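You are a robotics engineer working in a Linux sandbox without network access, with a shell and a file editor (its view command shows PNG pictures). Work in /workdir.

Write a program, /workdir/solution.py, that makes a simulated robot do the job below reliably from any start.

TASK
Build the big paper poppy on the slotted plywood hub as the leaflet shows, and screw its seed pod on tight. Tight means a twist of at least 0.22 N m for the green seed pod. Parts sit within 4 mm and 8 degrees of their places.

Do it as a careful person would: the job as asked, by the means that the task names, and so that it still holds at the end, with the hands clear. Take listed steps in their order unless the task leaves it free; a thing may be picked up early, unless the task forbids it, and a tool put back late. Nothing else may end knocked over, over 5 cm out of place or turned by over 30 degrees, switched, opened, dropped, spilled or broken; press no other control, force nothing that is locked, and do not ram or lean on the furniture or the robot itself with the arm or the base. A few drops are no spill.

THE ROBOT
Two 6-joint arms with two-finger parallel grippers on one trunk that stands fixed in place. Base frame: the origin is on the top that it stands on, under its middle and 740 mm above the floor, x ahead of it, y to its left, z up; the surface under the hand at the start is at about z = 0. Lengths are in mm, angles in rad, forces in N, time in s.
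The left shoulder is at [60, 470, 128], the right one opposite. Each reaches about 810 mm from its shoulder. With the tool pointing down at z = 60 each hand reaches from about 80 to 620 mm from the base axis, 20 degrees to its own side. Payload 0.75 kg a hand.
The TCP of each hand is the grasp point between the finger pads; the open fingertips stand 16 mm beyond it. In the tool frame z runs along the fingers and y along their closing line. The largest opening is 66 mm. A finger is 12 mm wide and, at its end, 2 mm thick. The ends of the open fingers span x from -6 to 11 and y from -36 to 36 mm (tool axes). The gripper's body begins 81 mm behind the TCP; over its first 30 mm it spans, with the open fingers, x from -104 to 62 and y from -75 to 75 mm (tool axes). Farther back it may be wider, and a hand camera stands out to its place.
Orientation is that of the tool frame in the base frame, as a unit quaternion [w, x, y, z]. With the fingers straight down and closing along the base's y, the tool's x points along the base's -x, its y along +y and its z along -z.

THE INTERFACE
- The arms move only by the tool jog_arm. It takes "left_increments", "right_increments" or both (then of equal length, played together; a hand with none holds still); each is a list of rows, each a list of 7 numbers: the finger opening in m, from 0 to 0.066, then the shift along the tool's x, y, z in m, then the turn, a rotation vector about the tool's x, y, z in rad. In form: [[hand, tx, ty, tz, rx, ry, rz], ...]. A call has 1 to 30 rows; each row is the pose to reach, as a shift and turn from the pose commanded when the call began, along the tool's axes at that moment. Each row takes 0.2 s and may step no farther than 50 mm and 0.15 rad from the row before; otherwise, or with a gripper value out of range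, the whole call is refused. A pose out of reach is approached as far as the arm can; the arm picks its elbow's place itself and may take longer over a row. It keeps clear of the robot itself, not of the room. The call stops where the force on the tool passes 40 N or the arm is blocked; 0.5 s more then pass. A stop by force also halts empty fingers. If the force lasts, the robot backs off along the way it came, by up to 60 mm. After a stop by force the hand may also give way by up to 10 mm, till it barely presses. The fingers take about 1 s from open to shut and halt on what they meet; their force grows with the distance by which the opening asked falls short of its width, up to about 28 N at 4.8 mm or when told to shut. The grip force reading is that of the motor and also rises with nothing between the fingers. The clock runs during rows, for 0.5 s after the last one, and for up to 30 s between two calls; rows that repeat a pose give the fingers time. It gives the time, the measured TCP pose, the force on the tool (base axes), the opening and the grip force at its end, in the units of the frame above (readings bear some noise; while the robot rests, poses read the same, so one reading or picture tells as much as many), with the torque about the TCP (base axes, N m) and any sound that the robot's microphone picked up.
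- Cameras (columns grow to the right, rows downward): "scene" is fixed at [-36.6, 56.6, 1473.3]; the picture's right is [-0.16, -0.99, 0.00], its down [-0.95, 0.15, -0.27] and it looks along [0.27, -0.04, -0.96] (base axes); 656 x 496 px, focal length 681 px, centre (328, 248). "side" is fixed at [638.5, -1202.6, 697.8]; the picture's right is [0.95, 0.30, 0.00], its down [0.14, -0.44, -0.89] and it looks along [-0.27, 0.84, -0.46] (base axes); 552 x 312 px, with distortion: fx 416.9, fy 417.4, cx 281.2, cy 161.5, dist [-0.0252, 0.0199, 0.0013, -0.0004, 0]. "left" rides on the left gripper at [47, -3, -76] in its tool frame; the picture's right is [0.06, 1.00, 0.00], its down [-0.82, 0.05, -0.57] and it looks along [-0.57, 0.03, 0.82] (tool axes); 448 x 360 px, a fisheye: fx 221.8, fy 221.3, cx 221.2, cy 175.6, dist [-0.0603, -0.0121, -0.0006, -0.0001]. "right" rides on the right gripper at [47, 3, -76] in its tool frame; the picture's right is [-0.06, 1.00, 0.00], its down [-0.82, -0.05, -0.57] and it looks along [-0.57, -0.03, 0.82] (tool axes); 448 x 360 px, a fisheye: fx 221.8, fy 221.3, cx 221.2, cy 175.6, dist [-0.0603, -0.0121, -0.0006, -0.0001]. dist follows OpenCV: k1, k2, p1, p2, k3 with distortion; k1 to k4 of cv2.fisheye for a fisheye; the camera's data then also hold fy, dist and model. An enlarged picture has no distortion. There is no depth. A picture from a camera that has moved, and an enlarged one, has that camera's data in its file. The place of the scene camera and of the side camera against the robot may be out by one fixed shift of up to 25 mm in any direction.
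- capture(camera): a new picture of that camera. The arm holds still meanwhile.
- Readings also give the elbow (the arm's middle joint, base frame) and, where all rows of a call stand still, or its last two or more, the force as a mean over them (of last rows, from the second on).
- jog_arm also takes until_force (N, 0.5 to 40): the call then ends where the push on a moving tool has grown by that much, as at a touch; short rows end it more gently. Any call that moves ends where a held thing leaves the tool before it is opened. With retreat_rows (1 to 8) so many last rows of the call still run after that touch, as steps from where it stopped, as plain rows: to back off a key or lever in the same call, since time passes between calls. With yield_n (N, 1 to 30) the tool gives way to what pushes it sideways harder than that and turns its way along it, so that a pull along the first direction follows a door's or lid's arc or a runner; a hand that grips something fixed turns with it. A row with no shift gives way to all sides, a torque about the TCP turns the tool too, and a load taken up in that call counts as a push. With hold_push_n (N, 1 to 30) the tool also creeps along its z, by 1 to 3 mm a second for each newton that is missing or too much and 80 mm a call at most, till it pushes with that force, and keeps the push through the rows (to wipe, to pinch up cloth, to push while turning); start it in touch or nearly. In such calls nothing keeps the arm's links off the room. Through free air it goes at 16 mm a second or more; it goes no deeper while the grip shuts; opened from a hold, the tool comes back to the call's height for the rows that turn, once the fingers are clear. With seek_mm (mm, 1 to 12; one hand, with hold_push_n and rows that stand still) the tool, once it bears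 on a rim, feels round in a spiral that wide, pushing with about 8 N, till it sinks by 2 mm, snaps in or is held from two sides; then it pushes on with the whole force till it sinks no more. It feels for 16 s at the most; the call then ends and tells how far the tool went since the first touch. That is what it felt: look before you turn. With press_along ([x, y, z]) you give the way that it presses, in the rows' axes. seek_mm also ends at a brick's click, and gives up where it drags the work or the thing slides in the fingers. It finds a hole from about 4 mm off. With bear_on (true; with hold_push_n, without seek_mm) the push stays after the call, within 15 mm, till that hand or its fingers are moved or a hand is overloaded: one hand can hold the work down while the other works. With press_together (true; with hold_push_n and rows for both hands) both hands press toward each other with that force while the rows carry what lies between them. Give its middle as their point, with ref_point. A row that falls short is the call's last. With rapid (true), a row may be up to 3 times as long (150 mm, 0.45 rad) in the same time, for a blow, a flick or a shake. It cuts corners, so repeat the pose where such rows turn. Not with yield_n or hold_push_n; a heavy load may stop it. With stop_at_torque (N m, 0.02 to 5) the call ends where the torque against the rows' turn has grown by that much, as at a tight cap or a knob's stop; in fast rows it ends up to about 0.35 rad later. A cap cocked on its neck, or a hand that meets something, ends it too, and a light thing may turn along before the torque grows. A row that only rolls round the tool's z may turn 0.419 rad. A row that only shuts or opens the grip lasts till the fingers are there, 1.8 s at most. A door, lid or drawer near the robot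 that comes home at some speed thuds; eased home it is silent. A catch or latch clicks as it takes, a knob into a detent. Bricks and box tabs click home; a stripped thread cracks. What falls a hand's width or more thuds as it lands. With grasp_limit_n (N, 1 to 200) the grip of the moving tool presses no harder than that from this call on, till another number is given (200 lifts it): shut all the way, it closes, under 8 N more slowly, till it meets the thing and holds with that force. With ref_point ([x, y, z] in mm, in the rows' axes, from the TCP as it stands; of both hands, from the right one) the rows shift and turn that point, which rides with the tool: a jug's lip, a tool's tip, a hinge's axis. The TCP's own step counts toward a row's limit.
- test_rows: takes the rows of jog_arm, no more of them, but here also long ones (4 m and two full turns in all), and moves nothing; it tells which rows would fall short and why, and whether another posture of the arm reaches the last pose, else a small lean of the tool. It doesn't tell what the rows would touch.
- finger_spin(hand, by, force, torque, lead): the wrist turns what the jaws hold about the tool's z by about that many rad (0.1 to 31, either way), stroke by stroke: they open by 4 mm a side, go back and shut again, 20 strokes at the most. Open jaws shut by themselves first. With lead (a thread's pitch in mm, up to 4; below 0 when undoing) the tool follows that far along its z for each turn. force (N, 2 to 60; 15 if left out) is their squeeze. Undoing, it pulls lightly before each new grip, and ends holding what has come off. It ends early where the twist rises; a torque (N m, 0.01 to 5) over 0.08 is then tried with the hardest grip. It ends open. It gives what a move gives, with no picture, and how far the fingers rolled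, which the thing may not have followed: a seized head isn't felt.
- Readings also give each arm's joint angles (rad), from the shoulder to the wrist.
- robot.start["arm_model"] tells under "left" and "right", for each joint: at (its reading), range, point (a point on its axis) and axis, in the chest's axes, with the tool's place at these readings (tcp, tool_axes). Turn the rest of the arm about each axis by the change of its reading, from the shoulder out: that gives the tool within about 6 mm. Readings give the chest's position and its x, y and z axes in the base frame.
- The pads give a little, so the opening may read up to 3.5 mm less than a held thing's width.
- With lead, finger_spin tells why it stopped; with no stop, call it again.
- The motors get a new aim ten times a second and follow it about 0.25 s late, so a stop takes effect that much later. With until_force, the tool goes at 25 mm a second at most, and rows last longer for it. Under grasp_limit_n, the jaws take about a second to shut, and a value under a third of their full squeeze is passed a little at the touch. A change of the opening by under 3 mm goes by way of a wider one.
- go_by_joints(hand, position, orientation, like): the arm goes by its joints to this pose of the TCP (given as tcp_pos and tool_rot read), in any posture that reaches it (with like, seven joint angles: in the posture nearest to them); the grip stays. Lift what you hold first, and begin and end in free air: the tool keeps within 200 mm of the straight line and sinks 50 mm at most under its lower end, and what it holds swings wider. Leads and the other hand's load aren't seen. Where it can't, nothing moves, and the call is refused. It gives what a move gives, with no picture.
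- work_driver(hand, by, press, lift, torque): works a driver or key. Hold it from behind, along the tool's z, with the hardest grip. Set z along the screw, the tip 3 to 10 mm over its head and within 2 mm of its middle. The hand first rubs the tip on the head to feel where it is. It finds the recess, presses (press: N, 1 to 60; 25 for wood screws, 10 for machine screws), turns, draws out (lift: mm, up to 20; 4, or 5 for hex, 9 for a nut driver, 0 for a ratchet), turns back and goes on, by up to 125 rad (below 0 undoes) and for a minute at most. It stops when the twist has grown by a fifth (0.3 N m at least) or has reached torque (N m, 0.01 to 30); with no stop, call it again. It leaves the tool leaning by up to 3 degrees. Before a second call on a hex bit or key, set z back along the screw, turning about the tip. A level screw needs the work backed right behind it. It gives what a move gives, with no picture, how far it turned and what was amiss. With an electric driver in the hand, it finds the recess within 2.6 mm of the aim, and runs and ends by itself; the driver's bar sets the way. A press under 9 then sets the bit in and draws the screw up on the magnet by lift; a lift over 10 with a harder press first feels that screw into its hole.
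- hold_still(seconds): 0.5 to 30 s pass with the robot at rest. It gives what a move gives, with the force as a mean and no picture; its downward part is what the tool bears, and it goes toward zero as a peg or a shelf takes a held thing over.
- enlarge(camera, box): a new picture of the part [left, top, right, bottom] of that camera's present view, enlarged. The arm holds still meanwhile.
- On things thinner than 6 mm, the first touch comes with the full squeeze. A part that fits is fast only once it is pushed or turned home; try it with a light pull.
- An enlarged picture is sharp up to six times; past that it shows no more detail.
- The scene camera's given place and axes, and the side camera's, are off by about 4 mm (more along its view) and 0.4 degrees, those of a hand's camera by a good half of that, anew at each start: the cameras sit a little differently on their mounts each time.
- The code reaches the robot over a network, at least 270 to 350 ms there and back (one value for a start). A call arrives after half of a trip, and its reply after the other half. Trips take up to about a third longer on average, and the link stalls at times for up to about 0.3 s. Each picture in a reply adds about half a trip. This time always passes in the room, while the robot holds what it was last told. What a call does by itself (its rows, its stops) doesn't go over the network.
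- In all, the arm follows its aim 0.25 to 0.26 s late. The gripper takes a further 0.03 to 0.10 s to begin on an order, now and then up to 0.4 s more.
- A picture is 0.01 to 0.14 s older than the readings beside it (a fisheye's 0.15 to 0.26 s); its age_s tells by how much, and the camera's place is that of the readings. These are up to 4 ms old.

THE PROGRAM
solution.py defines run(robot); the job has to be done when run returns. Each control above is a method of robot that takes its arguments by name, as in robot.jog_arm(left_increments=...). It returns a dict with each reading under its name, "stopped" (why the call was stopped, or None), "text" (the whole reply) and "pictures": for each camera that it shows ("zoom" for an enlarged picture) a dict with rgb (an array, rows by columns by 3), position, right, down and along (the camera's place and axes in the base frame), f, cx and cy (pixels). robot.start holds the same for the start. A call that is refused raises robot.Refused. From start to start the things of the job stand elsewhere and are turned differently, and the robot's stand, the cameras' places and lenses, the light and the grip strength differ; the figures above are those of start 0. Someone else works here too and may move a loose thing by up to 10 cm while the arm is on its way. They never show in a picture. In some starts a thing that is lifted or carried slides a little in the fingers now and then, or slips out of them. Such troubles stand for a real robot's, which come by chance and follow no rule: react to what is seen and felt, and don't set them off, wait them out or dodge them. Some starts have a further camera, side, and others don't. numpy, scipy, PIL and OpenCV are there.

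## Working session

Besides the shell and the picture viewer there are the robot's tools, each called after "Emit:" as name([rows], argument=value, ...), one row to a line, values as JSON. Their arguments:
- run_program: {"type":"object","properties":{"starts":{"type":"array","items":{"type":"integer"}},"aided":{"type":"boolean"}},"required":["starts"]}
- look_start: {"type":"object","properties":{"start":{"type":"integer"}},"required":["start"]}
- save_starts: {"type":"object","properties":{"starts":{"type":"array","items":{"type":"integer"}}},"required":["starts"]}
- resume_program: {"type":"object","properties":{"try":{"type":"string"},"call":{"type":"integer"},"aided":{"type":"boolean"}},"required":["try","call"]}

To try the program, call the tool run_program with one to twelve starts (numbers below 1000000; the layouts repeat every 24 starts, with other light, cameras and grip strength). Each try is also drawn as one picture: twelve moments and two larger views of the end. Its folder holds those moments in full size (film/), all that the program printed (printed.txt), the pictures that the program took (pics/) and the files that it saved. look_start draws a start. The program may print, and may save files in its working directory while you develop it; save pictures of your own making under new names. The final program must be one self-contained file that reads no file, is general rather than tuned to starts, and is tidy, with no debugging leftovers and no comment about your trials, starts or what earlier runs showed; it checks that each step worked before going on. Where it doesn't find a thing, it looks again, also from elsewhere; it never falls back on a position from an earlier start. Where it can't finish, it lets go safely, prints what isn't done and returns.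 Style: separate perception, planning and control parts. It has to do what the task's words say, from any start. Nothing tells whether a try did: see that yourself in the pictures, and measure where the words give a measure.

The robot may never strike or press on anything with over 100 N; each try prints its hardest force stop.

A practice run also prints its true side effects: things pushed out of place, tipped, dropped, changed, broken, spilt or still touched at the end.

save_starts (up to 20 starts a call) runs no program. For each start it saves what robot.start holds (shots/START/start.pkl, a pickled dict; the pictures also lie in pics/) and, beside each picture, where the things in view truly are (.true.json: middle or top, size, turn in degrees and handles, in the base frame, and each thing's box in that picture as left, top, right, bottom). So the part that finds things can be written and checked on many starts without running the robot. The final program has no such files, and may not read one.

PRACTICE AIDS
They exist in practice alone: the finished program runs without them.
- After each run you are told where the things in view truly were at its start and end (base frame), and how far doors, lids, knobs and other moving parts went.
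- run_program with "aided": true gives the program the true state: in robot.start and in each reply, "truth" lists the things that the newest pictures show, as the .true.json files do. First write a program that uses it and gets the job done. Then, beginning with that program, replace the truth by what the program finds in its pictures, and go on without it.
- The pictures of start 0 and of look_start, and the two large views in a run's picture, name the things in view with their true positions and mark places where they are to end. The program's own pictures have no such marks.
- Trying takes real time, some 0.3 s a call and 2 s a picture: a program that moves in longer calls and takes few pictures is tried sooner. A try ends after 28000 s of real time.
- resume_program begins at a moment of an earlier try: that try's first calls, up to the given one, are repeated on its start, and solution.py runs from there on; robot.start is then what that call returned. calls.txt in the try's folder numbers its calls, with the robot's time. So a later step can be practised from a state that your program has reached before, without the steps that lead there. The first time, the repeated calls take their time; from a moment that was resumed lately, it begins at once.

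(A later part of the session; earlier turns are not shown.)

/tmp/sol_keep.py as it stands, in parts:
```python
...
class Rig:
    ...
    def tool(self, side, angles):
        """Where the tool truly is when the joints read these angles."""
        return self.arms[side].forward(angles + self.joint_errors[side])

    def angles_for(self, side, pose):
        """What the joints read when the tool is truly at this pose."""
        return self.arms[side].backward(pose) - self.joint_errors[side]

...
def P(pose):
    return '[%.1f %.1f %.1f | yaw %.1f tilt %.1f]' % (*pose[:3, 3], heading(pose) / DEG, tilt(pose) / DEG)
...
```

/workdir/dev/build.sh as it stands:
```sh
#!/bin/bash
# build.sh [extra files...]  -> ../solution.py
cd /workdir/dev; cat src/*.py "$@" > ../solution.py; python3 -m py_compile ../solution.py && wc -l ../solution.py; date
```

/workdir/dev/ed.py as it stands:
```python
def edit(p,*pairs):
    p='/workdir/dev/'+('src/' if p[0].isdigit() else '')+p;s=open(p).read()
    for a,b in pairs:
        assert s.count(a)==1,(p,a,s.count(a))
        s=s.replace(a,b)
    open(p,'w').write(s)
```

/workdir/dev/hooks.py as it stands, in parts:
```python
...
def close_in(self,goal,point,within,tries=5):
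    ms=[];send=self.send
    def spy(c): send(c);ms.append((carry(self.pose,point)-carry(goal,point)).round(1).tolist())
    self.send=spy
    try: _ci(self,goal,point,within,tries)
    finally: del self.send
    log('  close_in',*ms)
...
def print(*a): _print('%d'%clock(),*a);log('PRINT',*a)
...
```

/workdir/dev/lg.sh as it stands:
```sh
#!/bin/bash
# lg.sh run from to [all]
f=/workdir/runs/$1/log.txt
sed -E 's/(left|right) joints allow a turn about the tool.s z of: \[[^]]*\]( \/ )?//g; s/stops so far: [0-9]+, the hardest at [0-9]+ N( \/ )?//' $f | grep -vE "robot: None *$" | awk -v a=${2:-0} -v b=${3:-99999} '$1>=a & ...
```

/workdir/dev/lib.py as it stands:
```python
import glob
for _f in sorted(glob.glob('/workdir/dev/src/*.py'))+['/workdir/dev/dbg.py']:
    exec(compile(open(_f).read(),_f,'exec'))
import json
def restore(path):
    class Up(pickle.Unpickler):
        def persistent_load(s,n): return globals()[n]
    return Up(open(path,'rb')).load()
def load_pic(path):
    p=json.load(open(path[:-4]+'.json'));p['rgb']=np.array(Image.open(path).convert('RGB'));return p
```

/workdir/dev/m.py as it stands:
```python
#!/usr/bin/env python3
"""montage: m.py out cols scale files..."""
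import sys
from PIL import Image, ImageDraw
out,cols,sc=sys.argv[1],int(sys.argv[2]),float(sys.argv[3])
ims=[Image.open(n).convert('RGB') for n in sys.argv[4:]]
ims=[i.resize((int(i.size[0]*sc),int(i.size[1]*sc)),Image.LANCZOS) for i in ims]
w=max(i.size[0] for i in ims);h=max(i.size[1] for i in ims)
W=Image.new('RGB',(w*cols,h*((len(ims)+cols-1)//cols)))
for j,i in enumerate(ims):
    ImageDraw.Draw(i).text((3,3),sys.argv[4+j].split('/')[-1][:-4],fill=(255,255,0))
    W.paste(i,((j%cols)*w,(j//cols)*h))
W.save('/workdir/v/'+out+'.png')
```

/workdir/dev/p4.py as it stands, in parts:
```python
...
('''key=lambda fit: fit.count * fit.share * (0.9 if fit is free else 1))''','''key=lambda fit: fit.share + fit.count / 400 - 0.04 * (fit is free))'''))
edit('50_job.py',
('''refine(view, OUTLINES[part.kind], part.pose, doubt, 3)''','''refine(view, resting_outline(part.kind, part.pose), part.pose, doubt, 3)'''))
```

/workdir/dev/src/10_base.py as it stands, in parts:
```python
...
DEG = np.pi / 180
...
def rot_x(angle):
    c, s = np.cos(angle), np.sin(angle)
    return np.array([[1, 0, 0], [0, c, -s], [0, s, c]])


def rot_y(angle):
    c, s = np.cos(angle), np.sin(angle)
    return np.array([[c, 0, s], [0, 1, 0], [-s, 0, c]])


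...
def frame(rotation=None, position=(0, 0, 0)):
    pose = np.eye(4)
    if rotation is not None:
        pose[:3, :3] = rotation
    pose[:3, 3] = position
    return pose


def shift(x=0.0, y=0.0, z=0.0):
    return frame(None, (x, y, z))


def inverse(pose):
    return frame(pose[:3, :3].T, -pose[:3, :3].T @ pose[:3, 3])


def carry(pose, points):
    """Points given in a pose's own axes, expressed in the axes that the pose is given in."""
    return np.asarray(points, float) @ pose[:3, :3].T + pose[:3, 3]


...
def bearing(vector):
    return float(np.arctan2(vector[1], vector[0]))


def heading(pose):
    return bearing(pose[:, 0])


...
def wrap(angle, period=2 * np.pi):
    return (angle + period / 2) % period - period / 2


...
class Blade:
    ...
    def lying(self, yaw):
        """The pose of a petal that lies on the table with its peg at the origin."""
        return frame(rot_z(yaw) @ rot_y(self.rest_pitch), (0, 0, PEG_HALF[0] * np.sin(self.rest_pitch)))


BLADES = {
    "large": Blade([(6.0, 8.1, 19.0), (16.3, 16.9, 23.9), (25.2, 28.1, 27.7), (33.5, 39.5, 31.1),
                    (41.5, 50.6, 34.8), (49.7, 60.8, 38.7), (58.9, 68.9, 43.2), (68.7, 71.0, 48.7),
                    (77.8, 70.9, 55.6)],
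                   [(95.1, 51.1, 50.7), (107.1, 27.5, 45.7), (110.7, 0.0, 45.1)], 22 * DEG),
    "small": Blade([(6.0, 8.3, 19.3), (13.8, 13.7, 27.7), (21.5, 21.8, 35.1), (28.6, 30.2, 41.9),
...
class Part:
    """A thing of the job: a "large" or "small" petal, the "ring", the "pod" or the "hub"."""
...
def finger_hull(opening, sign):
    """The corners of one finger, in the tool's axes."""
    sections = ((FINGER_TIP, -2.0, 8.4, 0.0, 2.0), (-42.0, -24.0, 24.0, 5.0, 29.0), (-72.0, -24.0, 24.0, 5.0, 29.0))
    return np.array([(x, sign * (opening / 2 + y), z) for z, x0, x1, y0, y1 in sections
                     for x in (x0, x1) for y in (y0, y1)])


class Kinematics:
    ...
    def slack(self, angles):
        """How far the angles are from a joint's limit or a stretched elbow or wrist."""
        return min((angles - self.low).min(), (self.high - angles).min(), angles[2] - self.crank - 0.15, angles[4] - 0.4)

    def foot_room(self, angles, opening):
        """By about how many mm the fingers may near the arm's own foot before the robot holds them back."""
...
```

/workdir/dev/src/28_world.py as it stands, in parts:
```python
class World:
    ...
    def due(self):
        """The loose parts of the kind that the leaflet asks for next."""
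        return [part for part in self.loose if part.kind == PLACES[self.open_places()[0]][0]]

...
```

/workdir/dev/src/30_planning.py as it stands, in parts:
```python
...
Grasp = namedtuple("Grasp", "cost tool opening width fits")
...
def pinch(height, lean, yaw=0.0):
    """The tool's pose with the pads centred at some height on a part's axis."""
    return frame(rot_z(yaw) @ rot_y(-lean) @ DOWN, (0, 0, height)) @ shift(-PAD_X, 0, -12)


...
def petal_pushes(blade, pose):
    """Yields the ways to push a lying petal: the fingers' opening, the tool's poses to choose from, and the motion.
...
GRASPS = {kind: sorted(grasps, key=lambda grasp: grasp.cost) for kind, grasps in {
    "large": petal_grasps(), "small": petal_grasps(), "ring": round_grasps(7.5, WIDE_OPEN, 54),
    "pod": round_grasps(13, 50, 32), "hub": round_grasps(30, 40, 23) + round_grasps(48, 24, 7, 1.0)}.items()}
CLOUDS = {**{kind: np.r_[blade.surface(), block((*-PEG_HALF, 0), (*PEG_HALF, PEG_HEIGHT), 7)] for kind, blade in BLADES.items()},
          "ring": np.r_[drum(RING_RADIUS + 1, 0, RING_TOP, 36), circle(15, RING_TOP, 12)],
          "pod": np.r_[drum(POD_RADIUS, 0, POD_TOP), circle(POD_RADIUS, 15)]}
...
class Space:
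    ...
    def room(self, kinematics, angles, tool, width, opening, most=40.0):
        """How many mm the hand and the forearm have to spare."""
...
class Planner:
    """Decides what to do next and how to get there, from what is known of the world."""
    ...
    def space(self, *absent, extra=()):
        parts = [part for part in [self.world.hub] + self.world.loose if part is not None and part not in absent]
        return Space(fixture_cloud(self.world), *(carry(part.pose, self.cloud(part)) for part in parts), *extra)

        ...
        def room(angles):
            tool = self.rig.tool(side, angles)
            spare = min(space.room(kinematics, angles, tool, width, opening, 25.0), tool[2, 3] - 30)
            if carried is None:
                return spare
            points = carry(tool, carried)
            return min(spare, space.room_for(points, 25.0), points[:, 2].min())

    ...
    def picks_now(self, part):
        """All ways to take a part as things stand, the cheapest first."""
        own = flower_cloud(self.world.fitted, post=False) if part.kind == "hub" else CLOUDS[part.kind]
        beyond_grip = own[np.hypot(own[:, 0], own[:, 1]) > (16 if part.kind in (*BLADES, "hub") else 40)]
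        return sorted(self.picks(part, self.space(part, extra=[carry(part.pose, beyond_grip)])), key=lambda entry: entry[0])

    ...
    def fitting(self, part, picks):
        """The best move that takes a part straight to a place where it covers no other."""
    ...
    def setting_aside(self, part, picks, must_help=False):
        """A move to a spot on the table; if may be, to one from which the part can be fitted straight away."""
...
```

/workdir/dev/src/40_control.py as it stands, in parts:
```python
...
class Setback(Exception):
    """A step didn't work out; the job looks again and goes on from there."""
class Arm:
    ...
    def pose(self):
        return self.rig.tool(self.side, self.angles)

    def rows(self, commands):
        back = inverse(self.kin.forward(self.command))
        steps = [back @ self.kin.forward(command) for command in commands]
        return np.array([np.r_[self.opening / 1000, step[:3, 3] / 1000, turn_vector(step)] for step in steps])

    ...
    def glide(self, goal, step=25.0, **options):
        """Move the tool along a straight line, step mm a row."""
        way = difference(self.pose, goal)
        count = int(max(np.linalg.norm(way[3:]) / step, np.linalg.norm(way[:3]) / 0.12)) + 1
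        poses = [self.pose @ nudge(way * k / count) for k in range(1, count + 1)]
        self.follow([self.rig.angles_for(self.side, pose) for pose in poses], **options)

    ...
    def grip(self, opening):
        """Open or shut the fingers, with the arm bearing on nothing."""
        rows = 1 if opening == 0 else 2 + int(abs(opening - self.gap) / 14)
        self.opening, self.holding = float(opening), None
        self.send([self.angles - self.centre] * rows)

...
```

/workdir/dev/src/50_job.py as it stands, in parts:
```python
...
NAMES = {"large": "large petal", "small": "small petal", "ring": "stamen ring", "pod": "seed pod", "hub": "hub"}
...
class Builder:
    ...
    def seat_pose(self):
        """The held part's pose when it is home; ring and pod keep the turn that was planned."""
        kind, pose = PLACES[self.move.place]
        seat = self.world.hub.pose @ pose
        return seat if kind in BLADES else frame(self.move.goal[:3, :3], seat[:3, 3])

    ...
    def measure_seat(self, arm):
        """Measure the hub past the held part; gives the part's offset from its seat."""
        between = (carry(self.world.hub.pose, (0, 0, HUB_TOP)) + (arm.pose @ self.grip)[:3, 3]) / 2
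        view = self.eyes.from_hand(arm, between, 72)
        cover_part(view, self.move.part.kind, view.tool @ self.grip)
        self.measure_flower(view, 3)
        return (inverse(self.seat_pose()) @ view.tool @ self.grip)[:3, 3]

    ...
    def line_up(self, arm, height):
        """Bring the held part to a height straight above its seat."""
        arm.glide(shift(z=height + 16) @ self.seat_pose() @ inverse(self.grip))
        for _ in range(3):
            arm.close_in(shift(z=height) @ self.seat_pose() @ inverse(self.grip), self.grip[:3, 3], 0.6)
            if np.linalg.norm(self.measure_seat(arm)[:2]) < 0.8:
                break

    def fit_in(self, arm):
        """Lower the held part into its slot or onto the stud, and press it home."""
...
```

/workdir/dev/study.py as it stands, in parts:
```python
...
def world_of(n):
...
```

View /workdir/v/out.png

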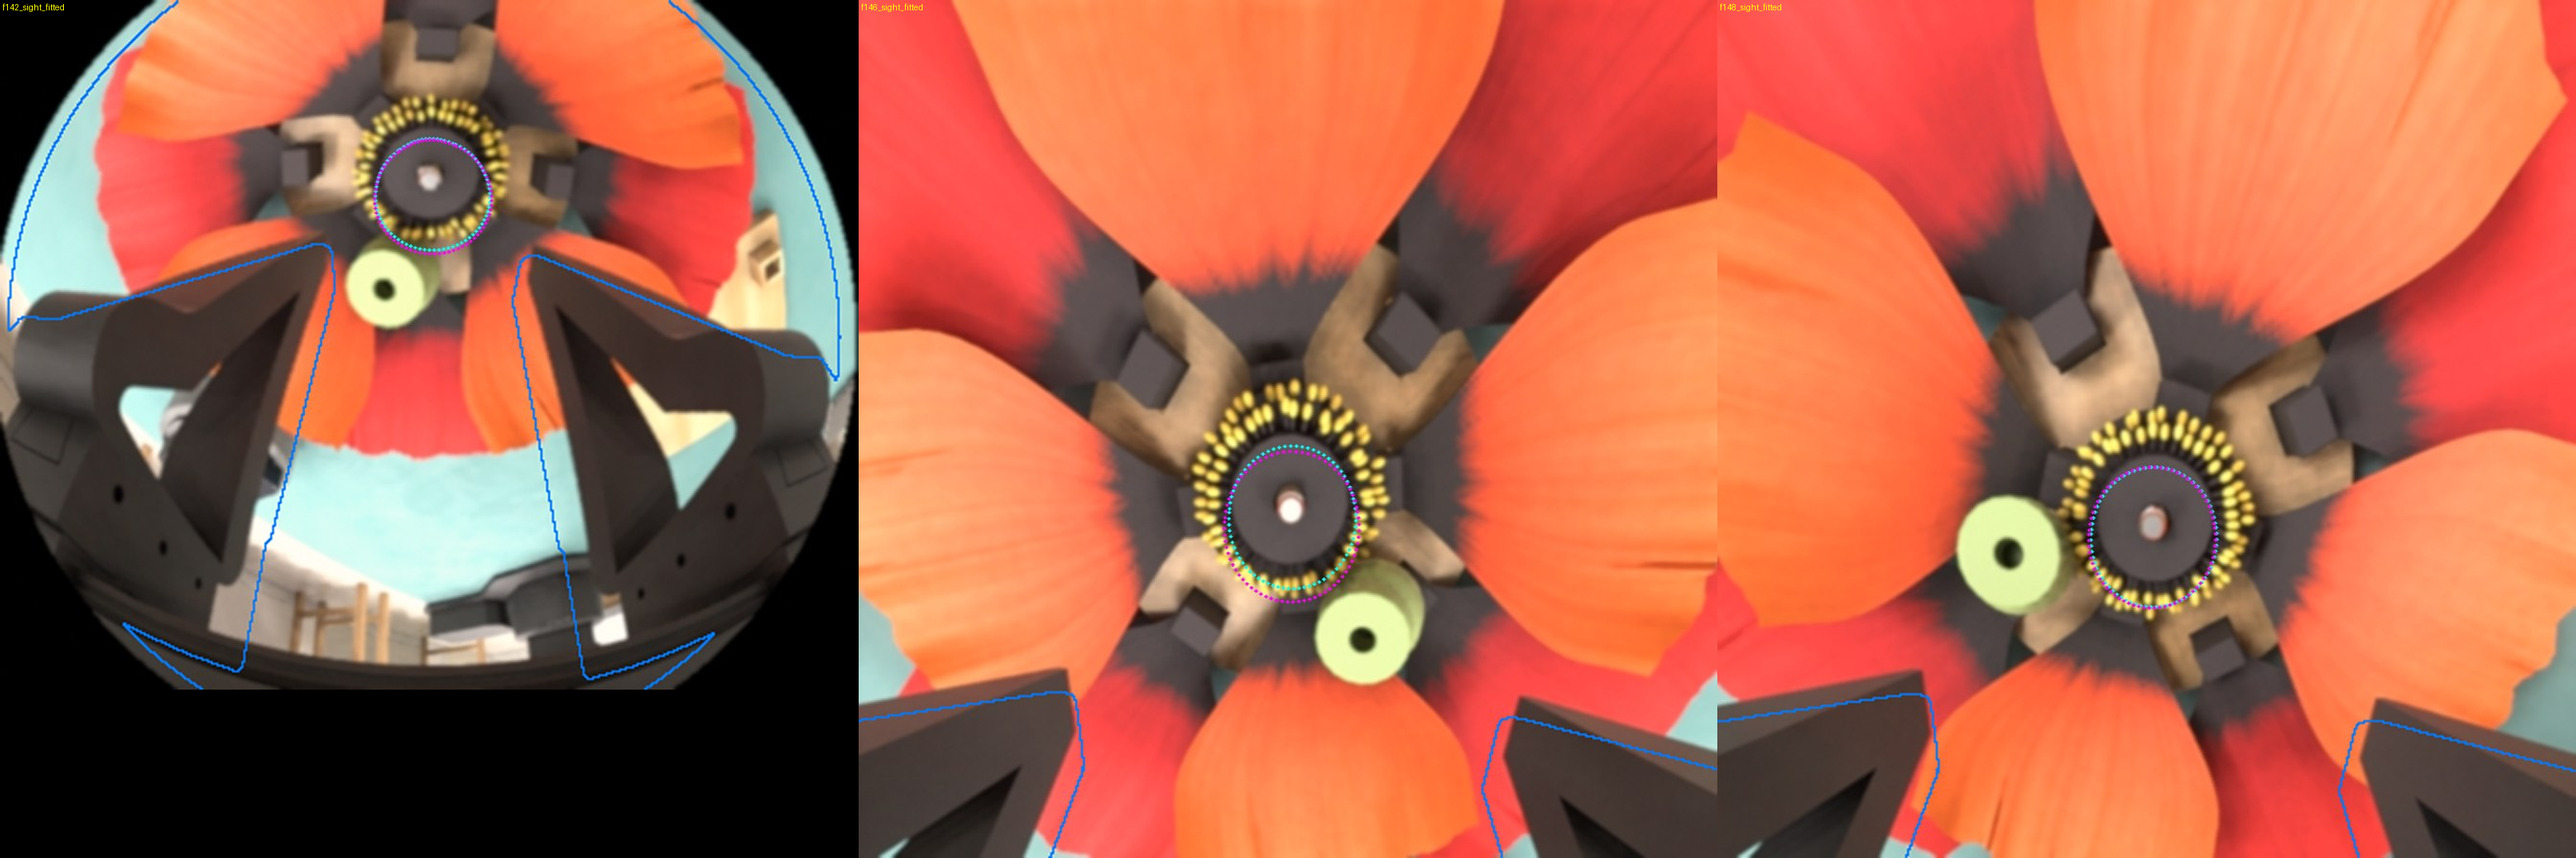

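```bash
cd /workdir/dev; python3 - <<'E'
from ed import edit
edit('50_job.py',('''        """Bring the held part to a height straight above its seat."""
        arm.glide(shift(z=height + 16) @ self.seat_pose() @ inverse(self.grip))
        for _ in range(3):
            arm.close_in(shift(z=height) @ self.seat_pose() @ inverse(self.grip), self.grip[:3, 3], 0.6)
            if np.linalg.norm(self.measure_seat(arm)[:2]) < 0.8:
                break
''','''        """Bring the held part to a height straight above its seat."""
        arm.glide(shift(z=height + 16) @ self.seat_pose() @ inverse(self.grip))
        for within in (0.8, 0.8, 1.6, 2.0, 2.4):
            arm.close_in(shift(z=height) @ self.seat_pose() @ inverse(self.grip), self.grip[:3, 3], 0.6)
            if np.linalg.norm(self.measure_seat(arm)[:2]) < within:
                return
        raise Setback(f"the {NAMES[self.move.part.kind]} can't be lined up")
'''))
E
sed -i "s#^RESUME=.*#RESUME='/workdir/runs/031_start14/state0391.pkl'#" hooks.py; ./build.sh dbg.py hooks.py; (python3 study.py 0 1 2 3 4 5 6 7 8 9 10 11 > /tmp/a.txt &  python3 study.py 12 13 14 15 16 17 18 19 20 21 22 23 > /tmp/b.txt; wait); cat /tmp/a.txt /tmp/b.txt | cut -c1-260
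```

```text
2516 ../solution.py
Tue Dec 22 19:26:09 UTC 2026
0 13 t3/10 l:s>(138,147)0.4 r:p>(193,-265)0.1 r:h>(215,-47)0.1 L2 L6 L4 L0 L1 R5(2.6) R7 R3 Lr Rp
1 12 t5/11 l:s>(155,162)2.0 r:h>(310,-9)0.1 L2 L4 L0 L6 L1 R5 R3 R7 Lr Rp
2 13 t5/9 l:s>(157,167)0.7 l:h>(272,9)0.1 L0 L4 L6 L2 L7 R1 R5 r:s>(109,-81)1.3 R3 Lr Rp
3 12 t2/8 l:r>(77,128)0.2 r:h>(215,-66)0.1 L6 L4(1.7) L2 L0 R5 R3 R1(1.5) R7 Lr Rp
4 12 t7/11 l:l>(106,122)0.1 l:h>(234,-9)0.1 L6 L4 L0 L2 R1 R3(1.1) R5 R7(1.0) Lr Rp
5 13 t3/9 l:r>(19,128)0.2 r:p>(19,-128)0.2 r:h>(234,-28)0.4 L6 L0 L4 L2 R1(1.2) R7 R3 R5 Lr Rp
6 13 t2/9 r:p>(135,-88)0.2 r:h>(348,-9)0.1 L2 L0 L6 L4 R7 R3 R1(1.5) r:s>(193,-172)1.3 R5 Lr Lp
7 13 t5/9 l:r>(193,285)0.2 l:h>(272,47)0.1 L2 L4 r:s>(177,-147)0.9 L0 L6(1.4) R3 R7 R5 R1 Lr Rp
8 13 t4/11 l:r>(77,265)0.4 r:p>(405,-187)0.2 l:h>(215,66)0.1 L2 L6 L0 L4 R5 R3 R1 R7 Lr Rp
9 13 t3/11 r:h>(424,-141)0.1 R2(1.1) R0 l:l>(184,63)0.8 R6 l:l>(86,63)1.8 R4(1.2) R1 R7 R5 R3 Rr Rp
10 12 t4/8 r:s>(155,-162)0.4 l:h>(234,47)0.1 L6 L4 L2 L0 R5 R7 R3 R1 Lr Lp
11 14 t3/14 l:h>(424,141)0.1 L2 L0 L6 L4(1.6) L1(1.9) r:s>(228,-403)0.7 l:h>(140,-198)3.2 R5 l:p>(135,29)0.1 R7 R3 Rr Rp
12 15 t2/10 l:s>(99,226)0.9 r:s>(116,-162)0.4 l:r>(463,88)0.2 l:h>(215,66)0.1 L4 L6 L2 L0 L7 R3 R1 r:s>(116,-162)0.6 R5 Lr Rp
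13 13 t2/8 l:r>(135,147)0.2 r:h>(348,9)0.3 L0 L2 L6 L4 R1 R3 R7 r:s>(509,-145)1.0 R5 Lr Rp
14 13 t2/8 l:r>(77,147)0.2 r:h>(234,-28)0.1 L6 L4 L0 L2 R7 R5 r:s>(97,-201)1.2 R1 R3(2.9) Lr Lp
15 15 t3/9 r:r>(173,-167)0.2 l:h>(215,66)0.1 L0 r:s>(97,-181)0.4 L2 L6 l:l>(491,260)0.8 L4 R7 R3(2.1) R5 l:s>(99,265)2.9 L1 Rr Rp(2.3)
16 15 t2/10 l:p>(19,167)0.2 r:r>(482,-88)0.3 l:h>(234,47)0.1 L6 L2(1.1) l:l>(502,311)0.8 L0 l:l>(77,355)8.2 L4(3.1) R3 L7 R1 R5(2.3) Rr Lp
17 13 t1/7 l:p>(193,128)0.8 r:s>(116,-113)0.5 L0 L6 L4 l:l>(51,205)2.9 L2 R5 R3 R7 R1(1.3) Lr Lp
18 13 t2/8 r:s>(17,203)0.6 r:s>(97,-260)1.1 r:h>(196,-66)0.1 L0 L2 L4 L6 R3 L1 R5 R7 Rr Rp
19 14 t3/11 l:r>(135,285)0.4 r:p>(96,-108)0.3 l:h>(253,66)0.1 L0 L4 L6 L2 L1 R7 R3 r:s>(456,-66)1.3 R5(1.1) Lr Lp
20 15 t2/8 l:r>(463,167)0.2 r:s>(138,-147)0.9 l:h>(196,66)0.1 L6(1.1) L0 L4 l:l>(231,508)1.2 L2 R3 R7 R1 r:s>(119,-147)2.5 R5 Lr Rp
21 13 t2/8 l:r>(115,206)0.2 r:p>(154,-206)0.2 l:h>(253,9)0.3 L6 L0 L2 L4 R3 R7(1.2) R5 R1 Lr Rp
22 16 t5/22 l:r>(77,147)0.1 l:h>(272,47)0.1 l:h>(272,47)0.1 L6 r:s>(116,-162)0.4 l:h>(253,28)0.1 L0 L4 L2 R1 l:r>(482,88)0.3 R7 R3 R5(1.1) Lr Rp
23 14 t2/9 l:r>(19,265)0.3 r:s>(174,-133)0.4 l:h>(196,84)0.1 l:p>(405,128)0.1 L4 L6 L0 L2 R5 R7 R3 R1(1.1) Lr Lp
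```

Emit:
resume_program(try="031_start14", call=391, aided=true)

```text
start 14: the program ran to its end; ended at 884 s after 67 calls; force stops 0; side effects: none; picture: runs/036_start14/film.png
truly, at the start (base frame, mm): slotted plywood hub middle [300.0, -50.0, 30.0], turned -90.0 degrees; large red petal middle [250.0, 394.0, 8.0], turned 84.0 degrees; large red petal middle [408.0, 357.0, 8.0], turned -1.0 degrees; large red petal middle [217.0, 214.0, 36.0], turned 79.0 degrees; large red petal middle [385.0, 180.0, 36.0], turned 79.0 degrees; small orange petal middle [69.0, -198.0, 9.0], turned 24.0 degrees; small orange petal middle [481.0, -63.0, 9.0], turned 61.0 degrees; small orange petal middle [213.0, -400.0, 12.0], turned -30.0 degrees; small orange petal middle [464.0, -338.0, 9.0], turned -23.0 degrees; black stamen ring middle [177.0, -37.0, 6.0], turned -10.0 degrees; green seed pod middle [410.0, 33.0, 15.0], turned 74.0 degrees; large petal board middle [305.0, 215.0, 14.0], turned -101.0 degrees; small petal board middle [304.0, -304.0, 14.0], turned -90.0 degrees; leaflet middle [663.0, -78.0, 133.0], turned -89.0 degrees
truly, at the end (base frame, mm): slotted plywood hub middle [236.0, -29.0, 30.0], turned -89.0 degrees; large red petal middle [341.0, -26.0, 30.0], turned 1.0 degrees; large red petal middle [233.0, 77.0, 30.0], turned 91.0 degrees; large red petal middle [238.0, -135.0, 30.0], turned -89.0 degrees; large red petal middle [130.0, -31.0, 30.0], turned -179.0 degrees; small orange petal middle [288.0, -79.0, 47.0], turned -44.0 degrees; small orange petal middle [182.0, 21.0, 47.0], turned 136.0 degrees; small orange petal middle [203.0, -418.0, 9.0], turned -57.0 degrees; small orange petal middle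 [286.0, 24.0, 47.0], turned 46.0 degrees; black stamen ring middle [74.0, 129.0, 6.0], turned -14.0 degrees; green seed pod middle [461.0, 68.0, 15.0], turned 70.0 degrees
752 Setback: no arm can get on from here.
765 Setback: no arm can get on from here.
779 Setback: no arm can get on from here.
793 Setback: no arm can get on from here.
807 Setback: no arm can get on from here.
821 Setback: no arm can get on from here.
835 Setback: no arm can get on from here.
848 Setback: no arm can get on from here.
862 Setback: no arm can get on from here.
876 Setback: no arm can get on from here.
883 Not done: 1 x small petal not fitted, 1 x stamen ring not fitted, 1 x seed pod not fitted, the seed pod is not screwed tight.
```

```bash
cd /workdir/dev; ./lg.sh 036_start14 0 770 all | head -30; R=../runs/036_start14; python3 m.py out 3 0.8 $(ls $R/f00[1-6]*)
```

```text
 706 STEP call 391 fitted ['0', '1', '2', '3', '4', '6', '7']
 717 SURVEY 1 missing [] hub [238.6 -28.1 0.0 | yaw 0.7 tilt 0.0]
 717 PLAN right small [175.0 -356.9 3.9 | yaw -54.0 tilt 41.0]->None [175.0 -356.9 3.9 | yaw -84.0 tilt 41.0] cost 8.3 lean 41
 722     f002_sight_loose sh0.99/117 [179.0 -349.4 5.4 | yaw -30.6 tilt 45.9] d (1.1 0.7 0.2 deg, -2.03 1.37 2.12 mm)
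 722     f003_sight_loose sh0.49/58 [178.1 -351.3 10.1 | yaw -48.9 tilt 42.5] d (4.3 1.0 2.0 deg, -3.30 1.53 3.47 mm)
 722     f004_sight_loose sh0.54/64 [178.4 -352.9 4.7 | yaw -48.3 tilt 41.8] d (3.3 0.3 2.4 deg, 0.37 0.90 0.84 mm)
 722   inspected [179.0 -349.4 5.4 | yaw -30.6 tilt 45.9] T[159.7 -369.2 11.7 | yaw -30.0 tilt 46.0]
 722 PLAN right small [179.0 -349.4 5.4 | yaw -30.6 tilt 45.9]->None [179.0 -349.4 5.4 | yaw -60.6 tilt 45.9] cost 6.4 lean 46
 725   gap 0.20 21.50
 730   close_in [0.0, 0.1, -0.3]
 732   sink [ 254.1 -365.2   43.9] [ 1.6 -0.9  1.7]
 740     f006_sight_loose sh0.99/119 [173.6 -364.3 4.1 | yaw -56.9 tilt 41.0] d (-1.1 1.6 -0.8 deg, -3.34 -1.28 4.00 mm)
 740     f007_sight_loose sh0.99/119 [173.7 -364.3 3.6 | yaw -57.0 tilt 40.8] d (-0.3 0.3 -0.0 deg, -2.11 -0.87 2.19 mm)
 740     f008_sight_loose sh0.99/119 [173.7 -364.3 3.7 | yaw -57.0 tilt 40.8] d (-0.3 0.3 -0.0 deg, -2.12 -0.87 2.22 mm)
 740   inspected [173.7 -364.3 3.6 | yaw -57.0 tilt 40.8] T[169.6 -366.6 3.3 | yaw -57.0 tilt 41.0]
 740 STEP call 406 fitted ['0', '1', '2', '3', '4', '6', '7']
 746 SURVEY 2 missing [] hub [238.6 -28.1 0.0 | yaw 0.7 tilt 0.0]
 746 PLAN None
 752     f010_sight_loose sh0.99/118 [174.1 -364.3 3.7 | yaw -57.2 tilt 41.0] d (-0.9 1.7 -0.6 deg, -3.09 -0.97 4.35 mm)
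 752     f011_sight_loose sh1.00/119 [174.1 -364.2 3.3 | yaw -57.2 tilt 40.8] d (-0.5 0.6 -0.3 deg, -2.18 -0.72 2.97 mm)
 752     f012_sight_loose sh1.00/119 [174.1 -364.2 3.3 | yaw -57.3 tilt 40.8] d (-0.5 0.6 -0.3 deg, -2.15 -0.71 2.92 mm)
 752   inspected [174.1 -364.2 3.3 | yaw -57.2 tilt 40.8] T[169.6 -366.6 3.3 | yaw -57.0 tilt 41.0]
 752 PLAN None
 752 PRINT Setback: no arm can get on from here.
 752 STEP call 411 fitted ['0', '1', '2', '3', '4', '6', '7']
 759 SURVEY 3 missing [] hub [238.6 -28.1 0.0 | yaw 0.7 tilt 0.0]
 759 PLAN None
 765     f014_sight_loose sh0.99/118 [173.9 -364.4 4.2 | yaw -57.3 tilt 41.0] d (-0.8 1.8 -0.6 deg, -2.82 -0.92 4.08 mm)
 765     f015_sight_loose sh0.99/118 [174.0 -364.4 3.8 | yaw -57.4 tilt 40.9] d (-0.6 0.5 -0.3 deg, -1.90 -0.69 2.71 mm)
 765     f016_sight_loose sh0.99/118 [174.0 -364.4 3.8 | yaw -57.4 tilt 40.9] d (-0.6 0.5 -0.3 deg, -1.88 -0.67 2.70 mm)
```

View /workdir/v/out.png

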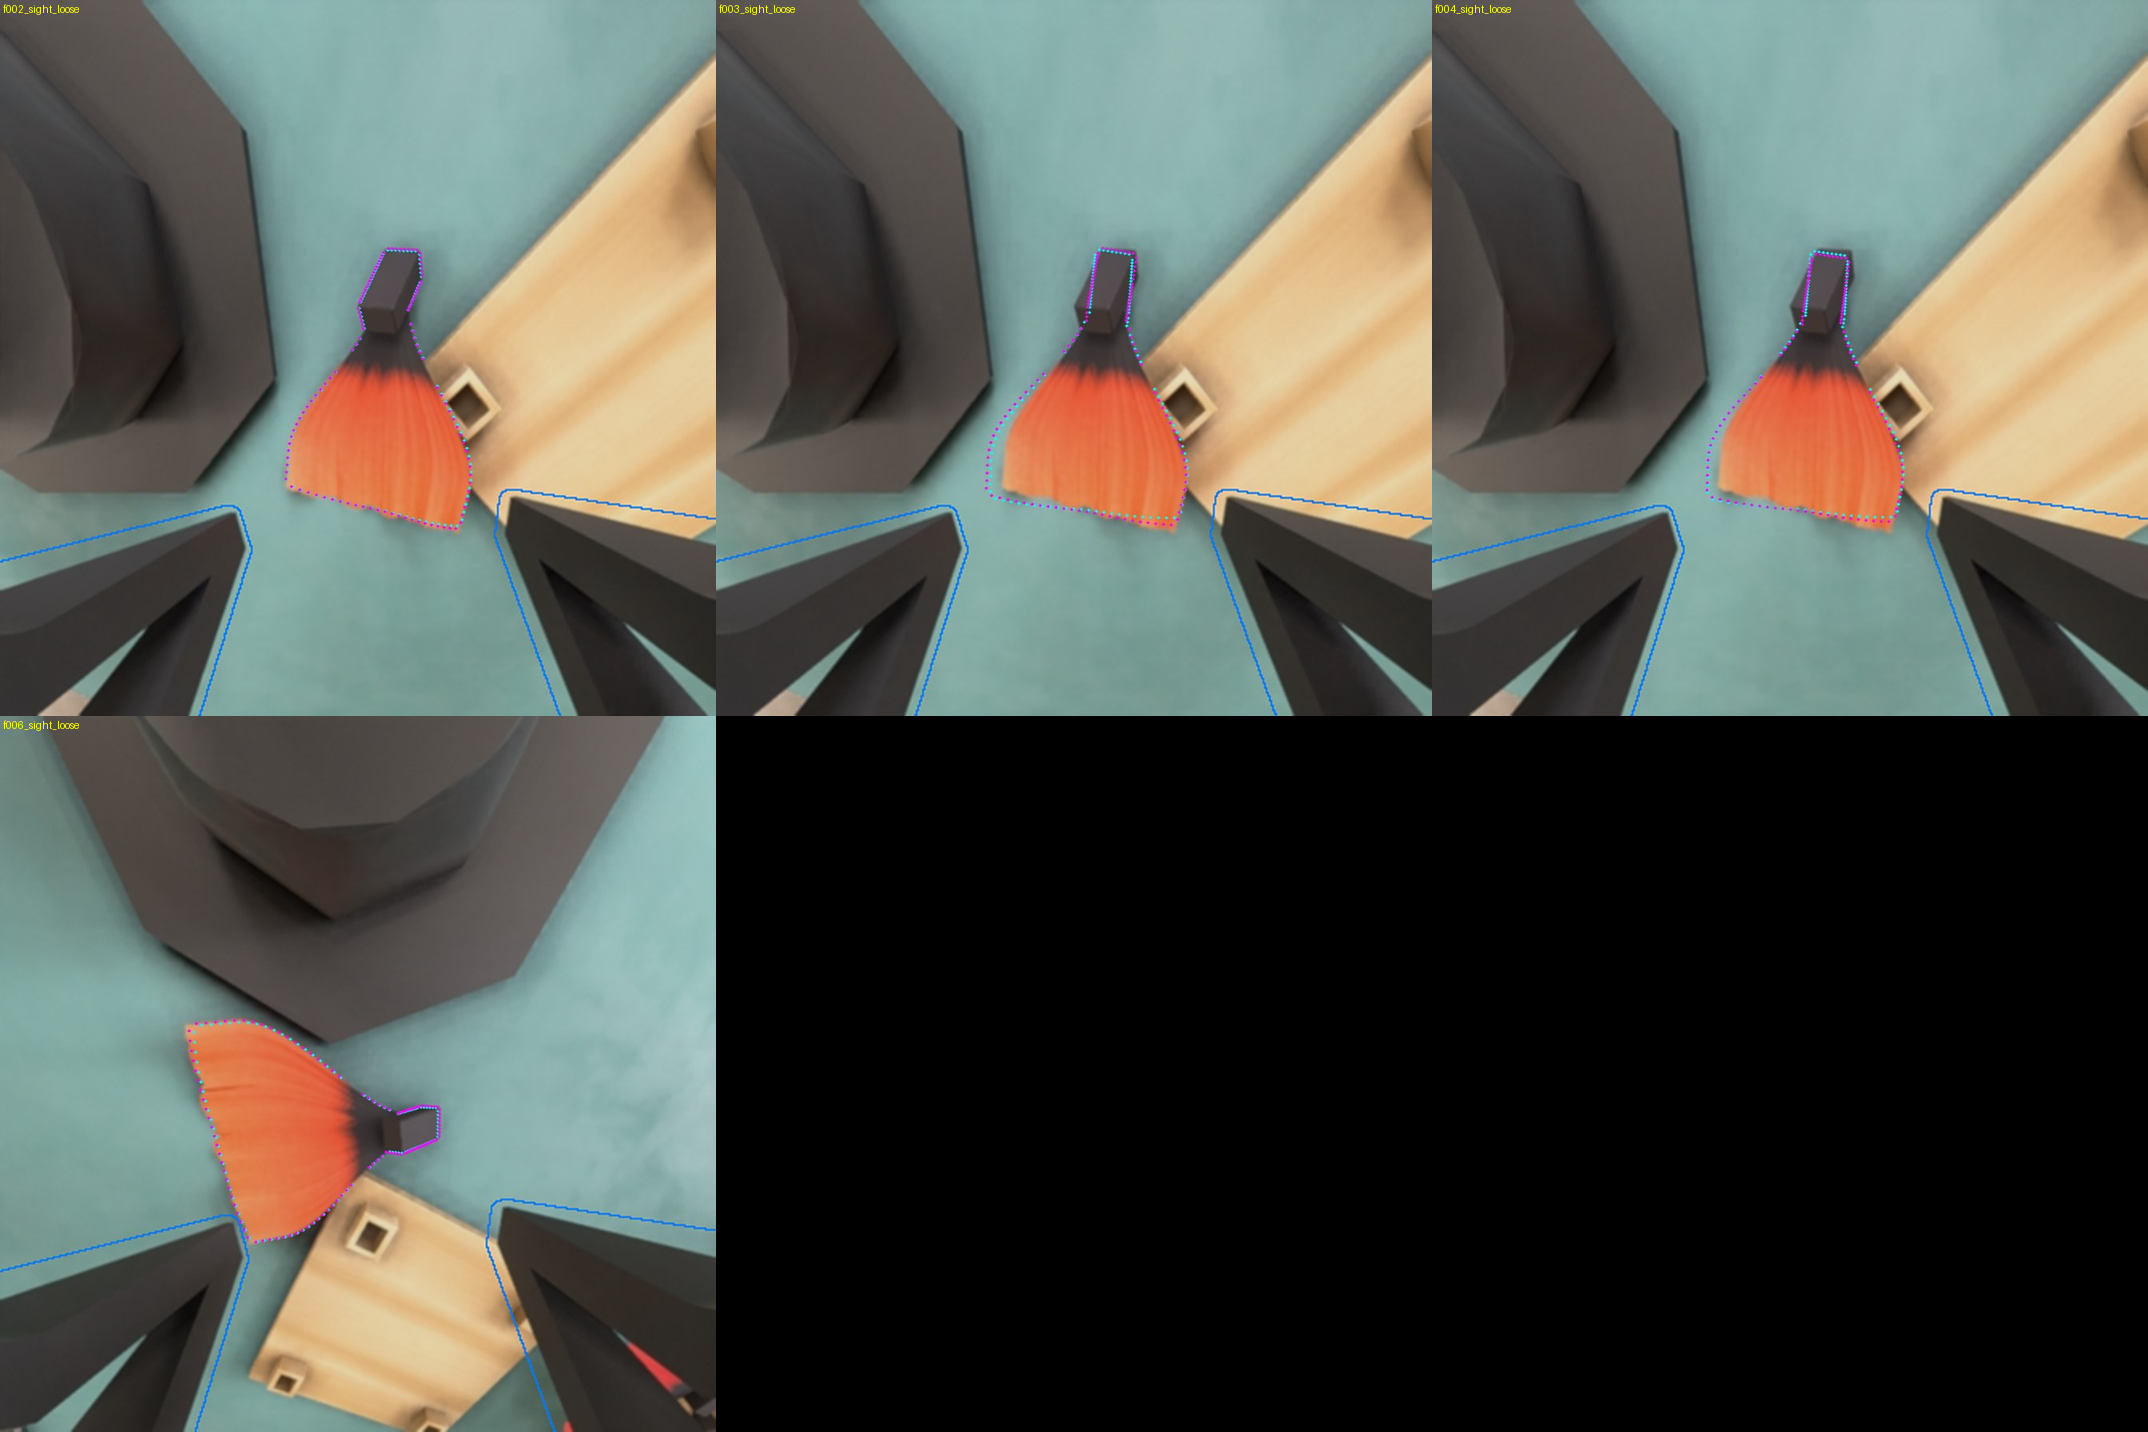

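```bash
cd /workdir/dev; cat > a_p2.py <<'E'
exec(open('/workdir/dev/lib.py').read())
b,st=restore('/workdir/runs/036_start14/state0411.pkl');pl=b.planner;p=b.world.due()[0]
k=b.rig.arms['right']
for d in (0,3,7):
    pl.daring=d;pk=pl.picks_now(p);print(d,[(round(c,1),s,g.fits,round(np.degrees(np.arccos(-g.tool[2,2])))) for c,s,g in pk],pl.fitting(p,pk) is not None,pl.setting_aside(p,pk,True) is not None,pl.setting_aside(p,pk) is not None)
sp=pl.space(p)
for g in GRASPS['small']:
    t=p.pose@g.tool;a=b.rig.angles_for('right',t);print(g.fits,round(np.degrees(np.arccos(-g.tool[2,2]))),'slack %.2f foot %.0f room %.1f'%(k.slack(a),k.foot_room(a,30),sp.room(k,a,t,15,30,8)))
for op,tools,mo in petal_pushes(BLADES['small'],p.pose):
    r=[]
    for t in tools:
        a=b.rig.angles_for('right',t);a2=b.rig.angles_for('right',mo@t)
        if min(k.slack(a),k.slack(a2))>0.04: r.append((round(min(k.foot_room(a,op),99)),round(min(99,k.foot_room(a2,op))),round(sp.room(k,a,t,op,op,8)),round(sp.room(k,a2,mo@t,op,op,8))))
    print(op,P(mo@p.pose),r[:6])
E
python3 a_p2.py
```

```text
0 [] False False False
3 [] False False False
7 [] False False False
True 12 slack 0.18 foot -11 room 4.5
True 4 slack 0.21 foot -12 room 2.6
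True 20 slack 0.16 foot -11 room 6.5
True 4 slack 0.24 foot -12 room 0.2
True 28 slack 0.15 foot -11 room 8.0
False 12 slack 0.17 foot -11 room 6.5
False 28 slack 0.15 foot -10 room 8.0
True 12 slack 0.27 foot -12 room -18.7
True 36 slack 0.15 foot -10 room 8.0
False 4 slack 0.23 foot -12 room 0.3
False 44 slack 0.15 foot -9 room 8.0
True 44 slack 0.15 foot -9 room 8.0
False 60 slack 0.19 foot -7 room 8.0
True 52 slack 0.17 foot -8 room 8.0
True 60 slack 0.19 foot -7 room 8.0
0.0 [174.1 -364.2 3.3 | yaw -87.2 tilt 40.8] [(53, 22, -2, 8), (55, 25, -2, 8), (55, 25, -2, 8), (52, 23, -2, 8), (50, 21, -2, 8), (50, 20, -2, -10)]
0.0 [174.1 -364.2 3.3 | yaw -102.2 tilt 40.8] [(53, 4, -2, 8), (55, 6, -2, 8), (55, 8, -2, 8), (52, 6, -2, 8), (50, 3, -2, 8), (56, -5, -2, -4)]
0.0 [174.1 -364.2 3.3 | yaw -122.2 tilt 40.8] [(53, -22, -2, -8), (55, -19, -2, -10), (55, -17, -2, -1), (52, -18, -2, 2), (50, -20, -2, -10), (50, -22, -2, -10)]
0.0 [174.1 -364.2 3.3 | yaw -27.2 tilt 40.8] [(-38, 7, -10, 8), (-37, 8, -10, 8), (-37, 6, -10, 8), (-40, 4, -10, -1), (-41, 3, -10, -10), (-41, 5, -10, 8)]
0.0 [174.1 -364.2 3.3 | yaw -12.2 tilt 40.8] [(-38, 29, -10, 8), (-37, 29, -10, 8), (-37, 26, -10, 8), (-40, 24, -10, 6), (-41, 24, -10, 8), (-41, 27, -10, 8)]
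0.0 [174.1 -364.2 3.3 | yaw 7.8 tilt 40.8] [(-38, 54, -10, 6), (-37, 53, -10, 6), (-37, 51, -10, 3), (-41, 50, -10, 7), (-41, 52, -10, 4)]
66.0 [195.1 -398.3 3.3 | yaw -57.2 tilt 40.8] [(-29, -21, -2, 4), (-30, -23, -2, 4), (-28, -17, -2, 5), (-29, -19, -2, 5), (-30, -25, -2, 2), (-30, -27, -2, 2)]
66.0 [208.2 -419.6 3.3 | yaw -57.2 tilt 40.8] [(-29, -11, -2, 8), (-30, -14, -2, 8), (-28, -5, -2, 8), (-29, -8, -2, 8), (-30, -16, -2, 8), (-30, -19, -2, 8)]
```

```bash
cd /workdir/dev; cat > a_p3.py <<'E'
exec(open('/workdir/dev/study.py').read().split("if __name__")[0])
def fam():
    X=[Grasp(1,pinch(30,lean*DEG,yaw*DEG),22,12,False) for yaw in (90,-90) for lean in range(-30,31,15)]
    def cant(rolls,yaws): return [Grasp(1,shift(z=27)@frame(rot_x(roll*DEG))@pinch(0,lean*DEG*(1 if rev==0 else -1),(yaw+rev)*DEG),30,15,False) for roll in rolls for yaw in yaws for rev in (0,180) for lean in (4,20,36,52)]
    def cantw(kind,rolls):  # about the level axis
        return [Grasp(1,shift(z=27)@frame(rot_y(-BLADES[kind].rest_pitch)@rot_x(roll*DEG))@pinch(0,lean*DEG*(1 if rev==0 else -1),rev*DEG),30,15,False) for roll in rolls for rev in (0,180) for lean in (-30,-15,0,15,30)]
    return dict(X=X,c20=cant((20,-20),(0,)),c35=cant((35,-35),(0,)),c35y=cant((35,-35),(20,-20)),w20=cantw('small',(20,-20)),w30=cantw('small',(30,-30)))
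F=fam()
def best(pl,p,gr):
    k=pl.rig.arms['right'];own=CLOUDS[p.kind];sp=pl.space(p,extra=[carry(p.pose,own[np.hypot(own[:,0],own[:,1])>16])]);b=-99
    for g in gr:
        t=p.pose@g.tool;a=pl.rig.angles_for('right',t)
        if k.slack(a)>0.04 and k.foot_room(a,g.opening)>b and sp.room(k,a,t,g.width,g.opening,8)>-1 and carry(t,np.r_[finger_hull(g.opening,1),finger_hull(g.opening,-1)])[:,2].min()>2: b=min(k.foot_room(a,g.opening),60)
    return round(b)
if __name__=='__main__':
    b,st=restore('/workdir/runs/036_start14/state0411.pkl');pl=b.planner;p=b.world.due()[0]
    print({n:best(pl,p,g) for n,g in F.items()})
    w=world_of(0);w.boards=[];w.loose=[];w.hub.pose=shift(400,100,0);pl=Planner(rig,w);rs=np.random.RandomState(0);rows=[]
    while len(rows)<120:
        kind=rs.choice(['large','small']);q=shift(60+rs.uniform(0,220),-470+rs.uniform(0,220))@BLADES[kind].lying(rs.uniform(-np.pi,np.pi));p=Part(kind,q)
        if np.hypot(*(carry(q,CLOUDS[kind])[:,:2]-(60,-470)).T).min()<116: continue
        b0=best(pl,p,GRASPS[kind])
        if b0>=12: continue
        v=q[:2,3]-(60,-470);rows.append((kind,round(np.hypot(*v)),round(abs(np.degrees(wrap(heading(q)-bearing(v))))),b0,*[best(pl,p,g) for g in F.values()]))
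    print(list(F))
    for r in sorted(rows,key=lambda r:r[1])[::3]: print(*r)
E
python3 a_p3.py
```

```text
{'X': 23, 'c20': 13, 'c35': 16, 'c35y': 19, 'w20': 14, 'w30': 16}
['X', 'c20', 'c35', 'c35y', 'w20', 'w30']
small 125 77 -8 9 0 3 6 -3 -2
large 126 44 5 7 7 9 14 3 3
small 127 64 5 14 9 11 15 5 6
small 128 80 -8 11 1 4 7 -1 0
small 128 70 2 13 6 8 12 3 4
large 129 70 -4 11 1 4 8 -2 -1
large 129 40 10 10 11 13 18 7 7
large 130 53 6 12 8 11 15 4 5
large 131 73 -5 13 2 6 9 -1 1
small 131 61 10 19 14 16 20 11 11
large 133 58 6 15 8 12 16 5 6
small 133 75 1 18 9 12 15 6 7
large 133 53 9 15 11 14 18 7 8
small 134 68 9 19 13 15 18 9 10
small 134 79 -3 17 7 10 13 5 6
large 136 68 3 18 8 11 15 5 6
large 137 69 3 19 9 12 16 6 7
small 138 83 -4 20 9 12 14 6 8
small 139 87 -7 20 8 11 14 6 8
large 140 77 -1 22 9 13 16 7 8
large 140 66 8 22 13 17 20 10 11
large 142 73 4 24 13 16 20 10 11
large 143 72 6 25 14 17 21 11 12
large 145 68 11 26 17 20 24 14 15
small 146 92 -7 25 12 16 18 11 13
small 147 80 8 30 20 23 25 17 19
small 149 83 6 31 20 23 25 17 19
small 150 92 -4 29 16 20 21 14 17
small 150 80 10 33 22 25 28 19 21
small 153 85 6 35 23 26 28 20 22
large 155 78 10 36 23 27 30 20 22
small 156 85 10 38 26 29 31 24 26
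large 157 80 11 39 25 29 32 23 25
small 158 99 -2 29 20 23 25 19 22
large 159 86 7 40 24 28 31 23 25
large 161 87 7 42 26 30 32 24 27
small 164 101 4 32 24 29 30 25 28
small 165 102 5 31 23 29 30 26 28
large 169 90 11 50 33 36 39 32 34
small 171 106 11 31 26 33 35 31 33
```

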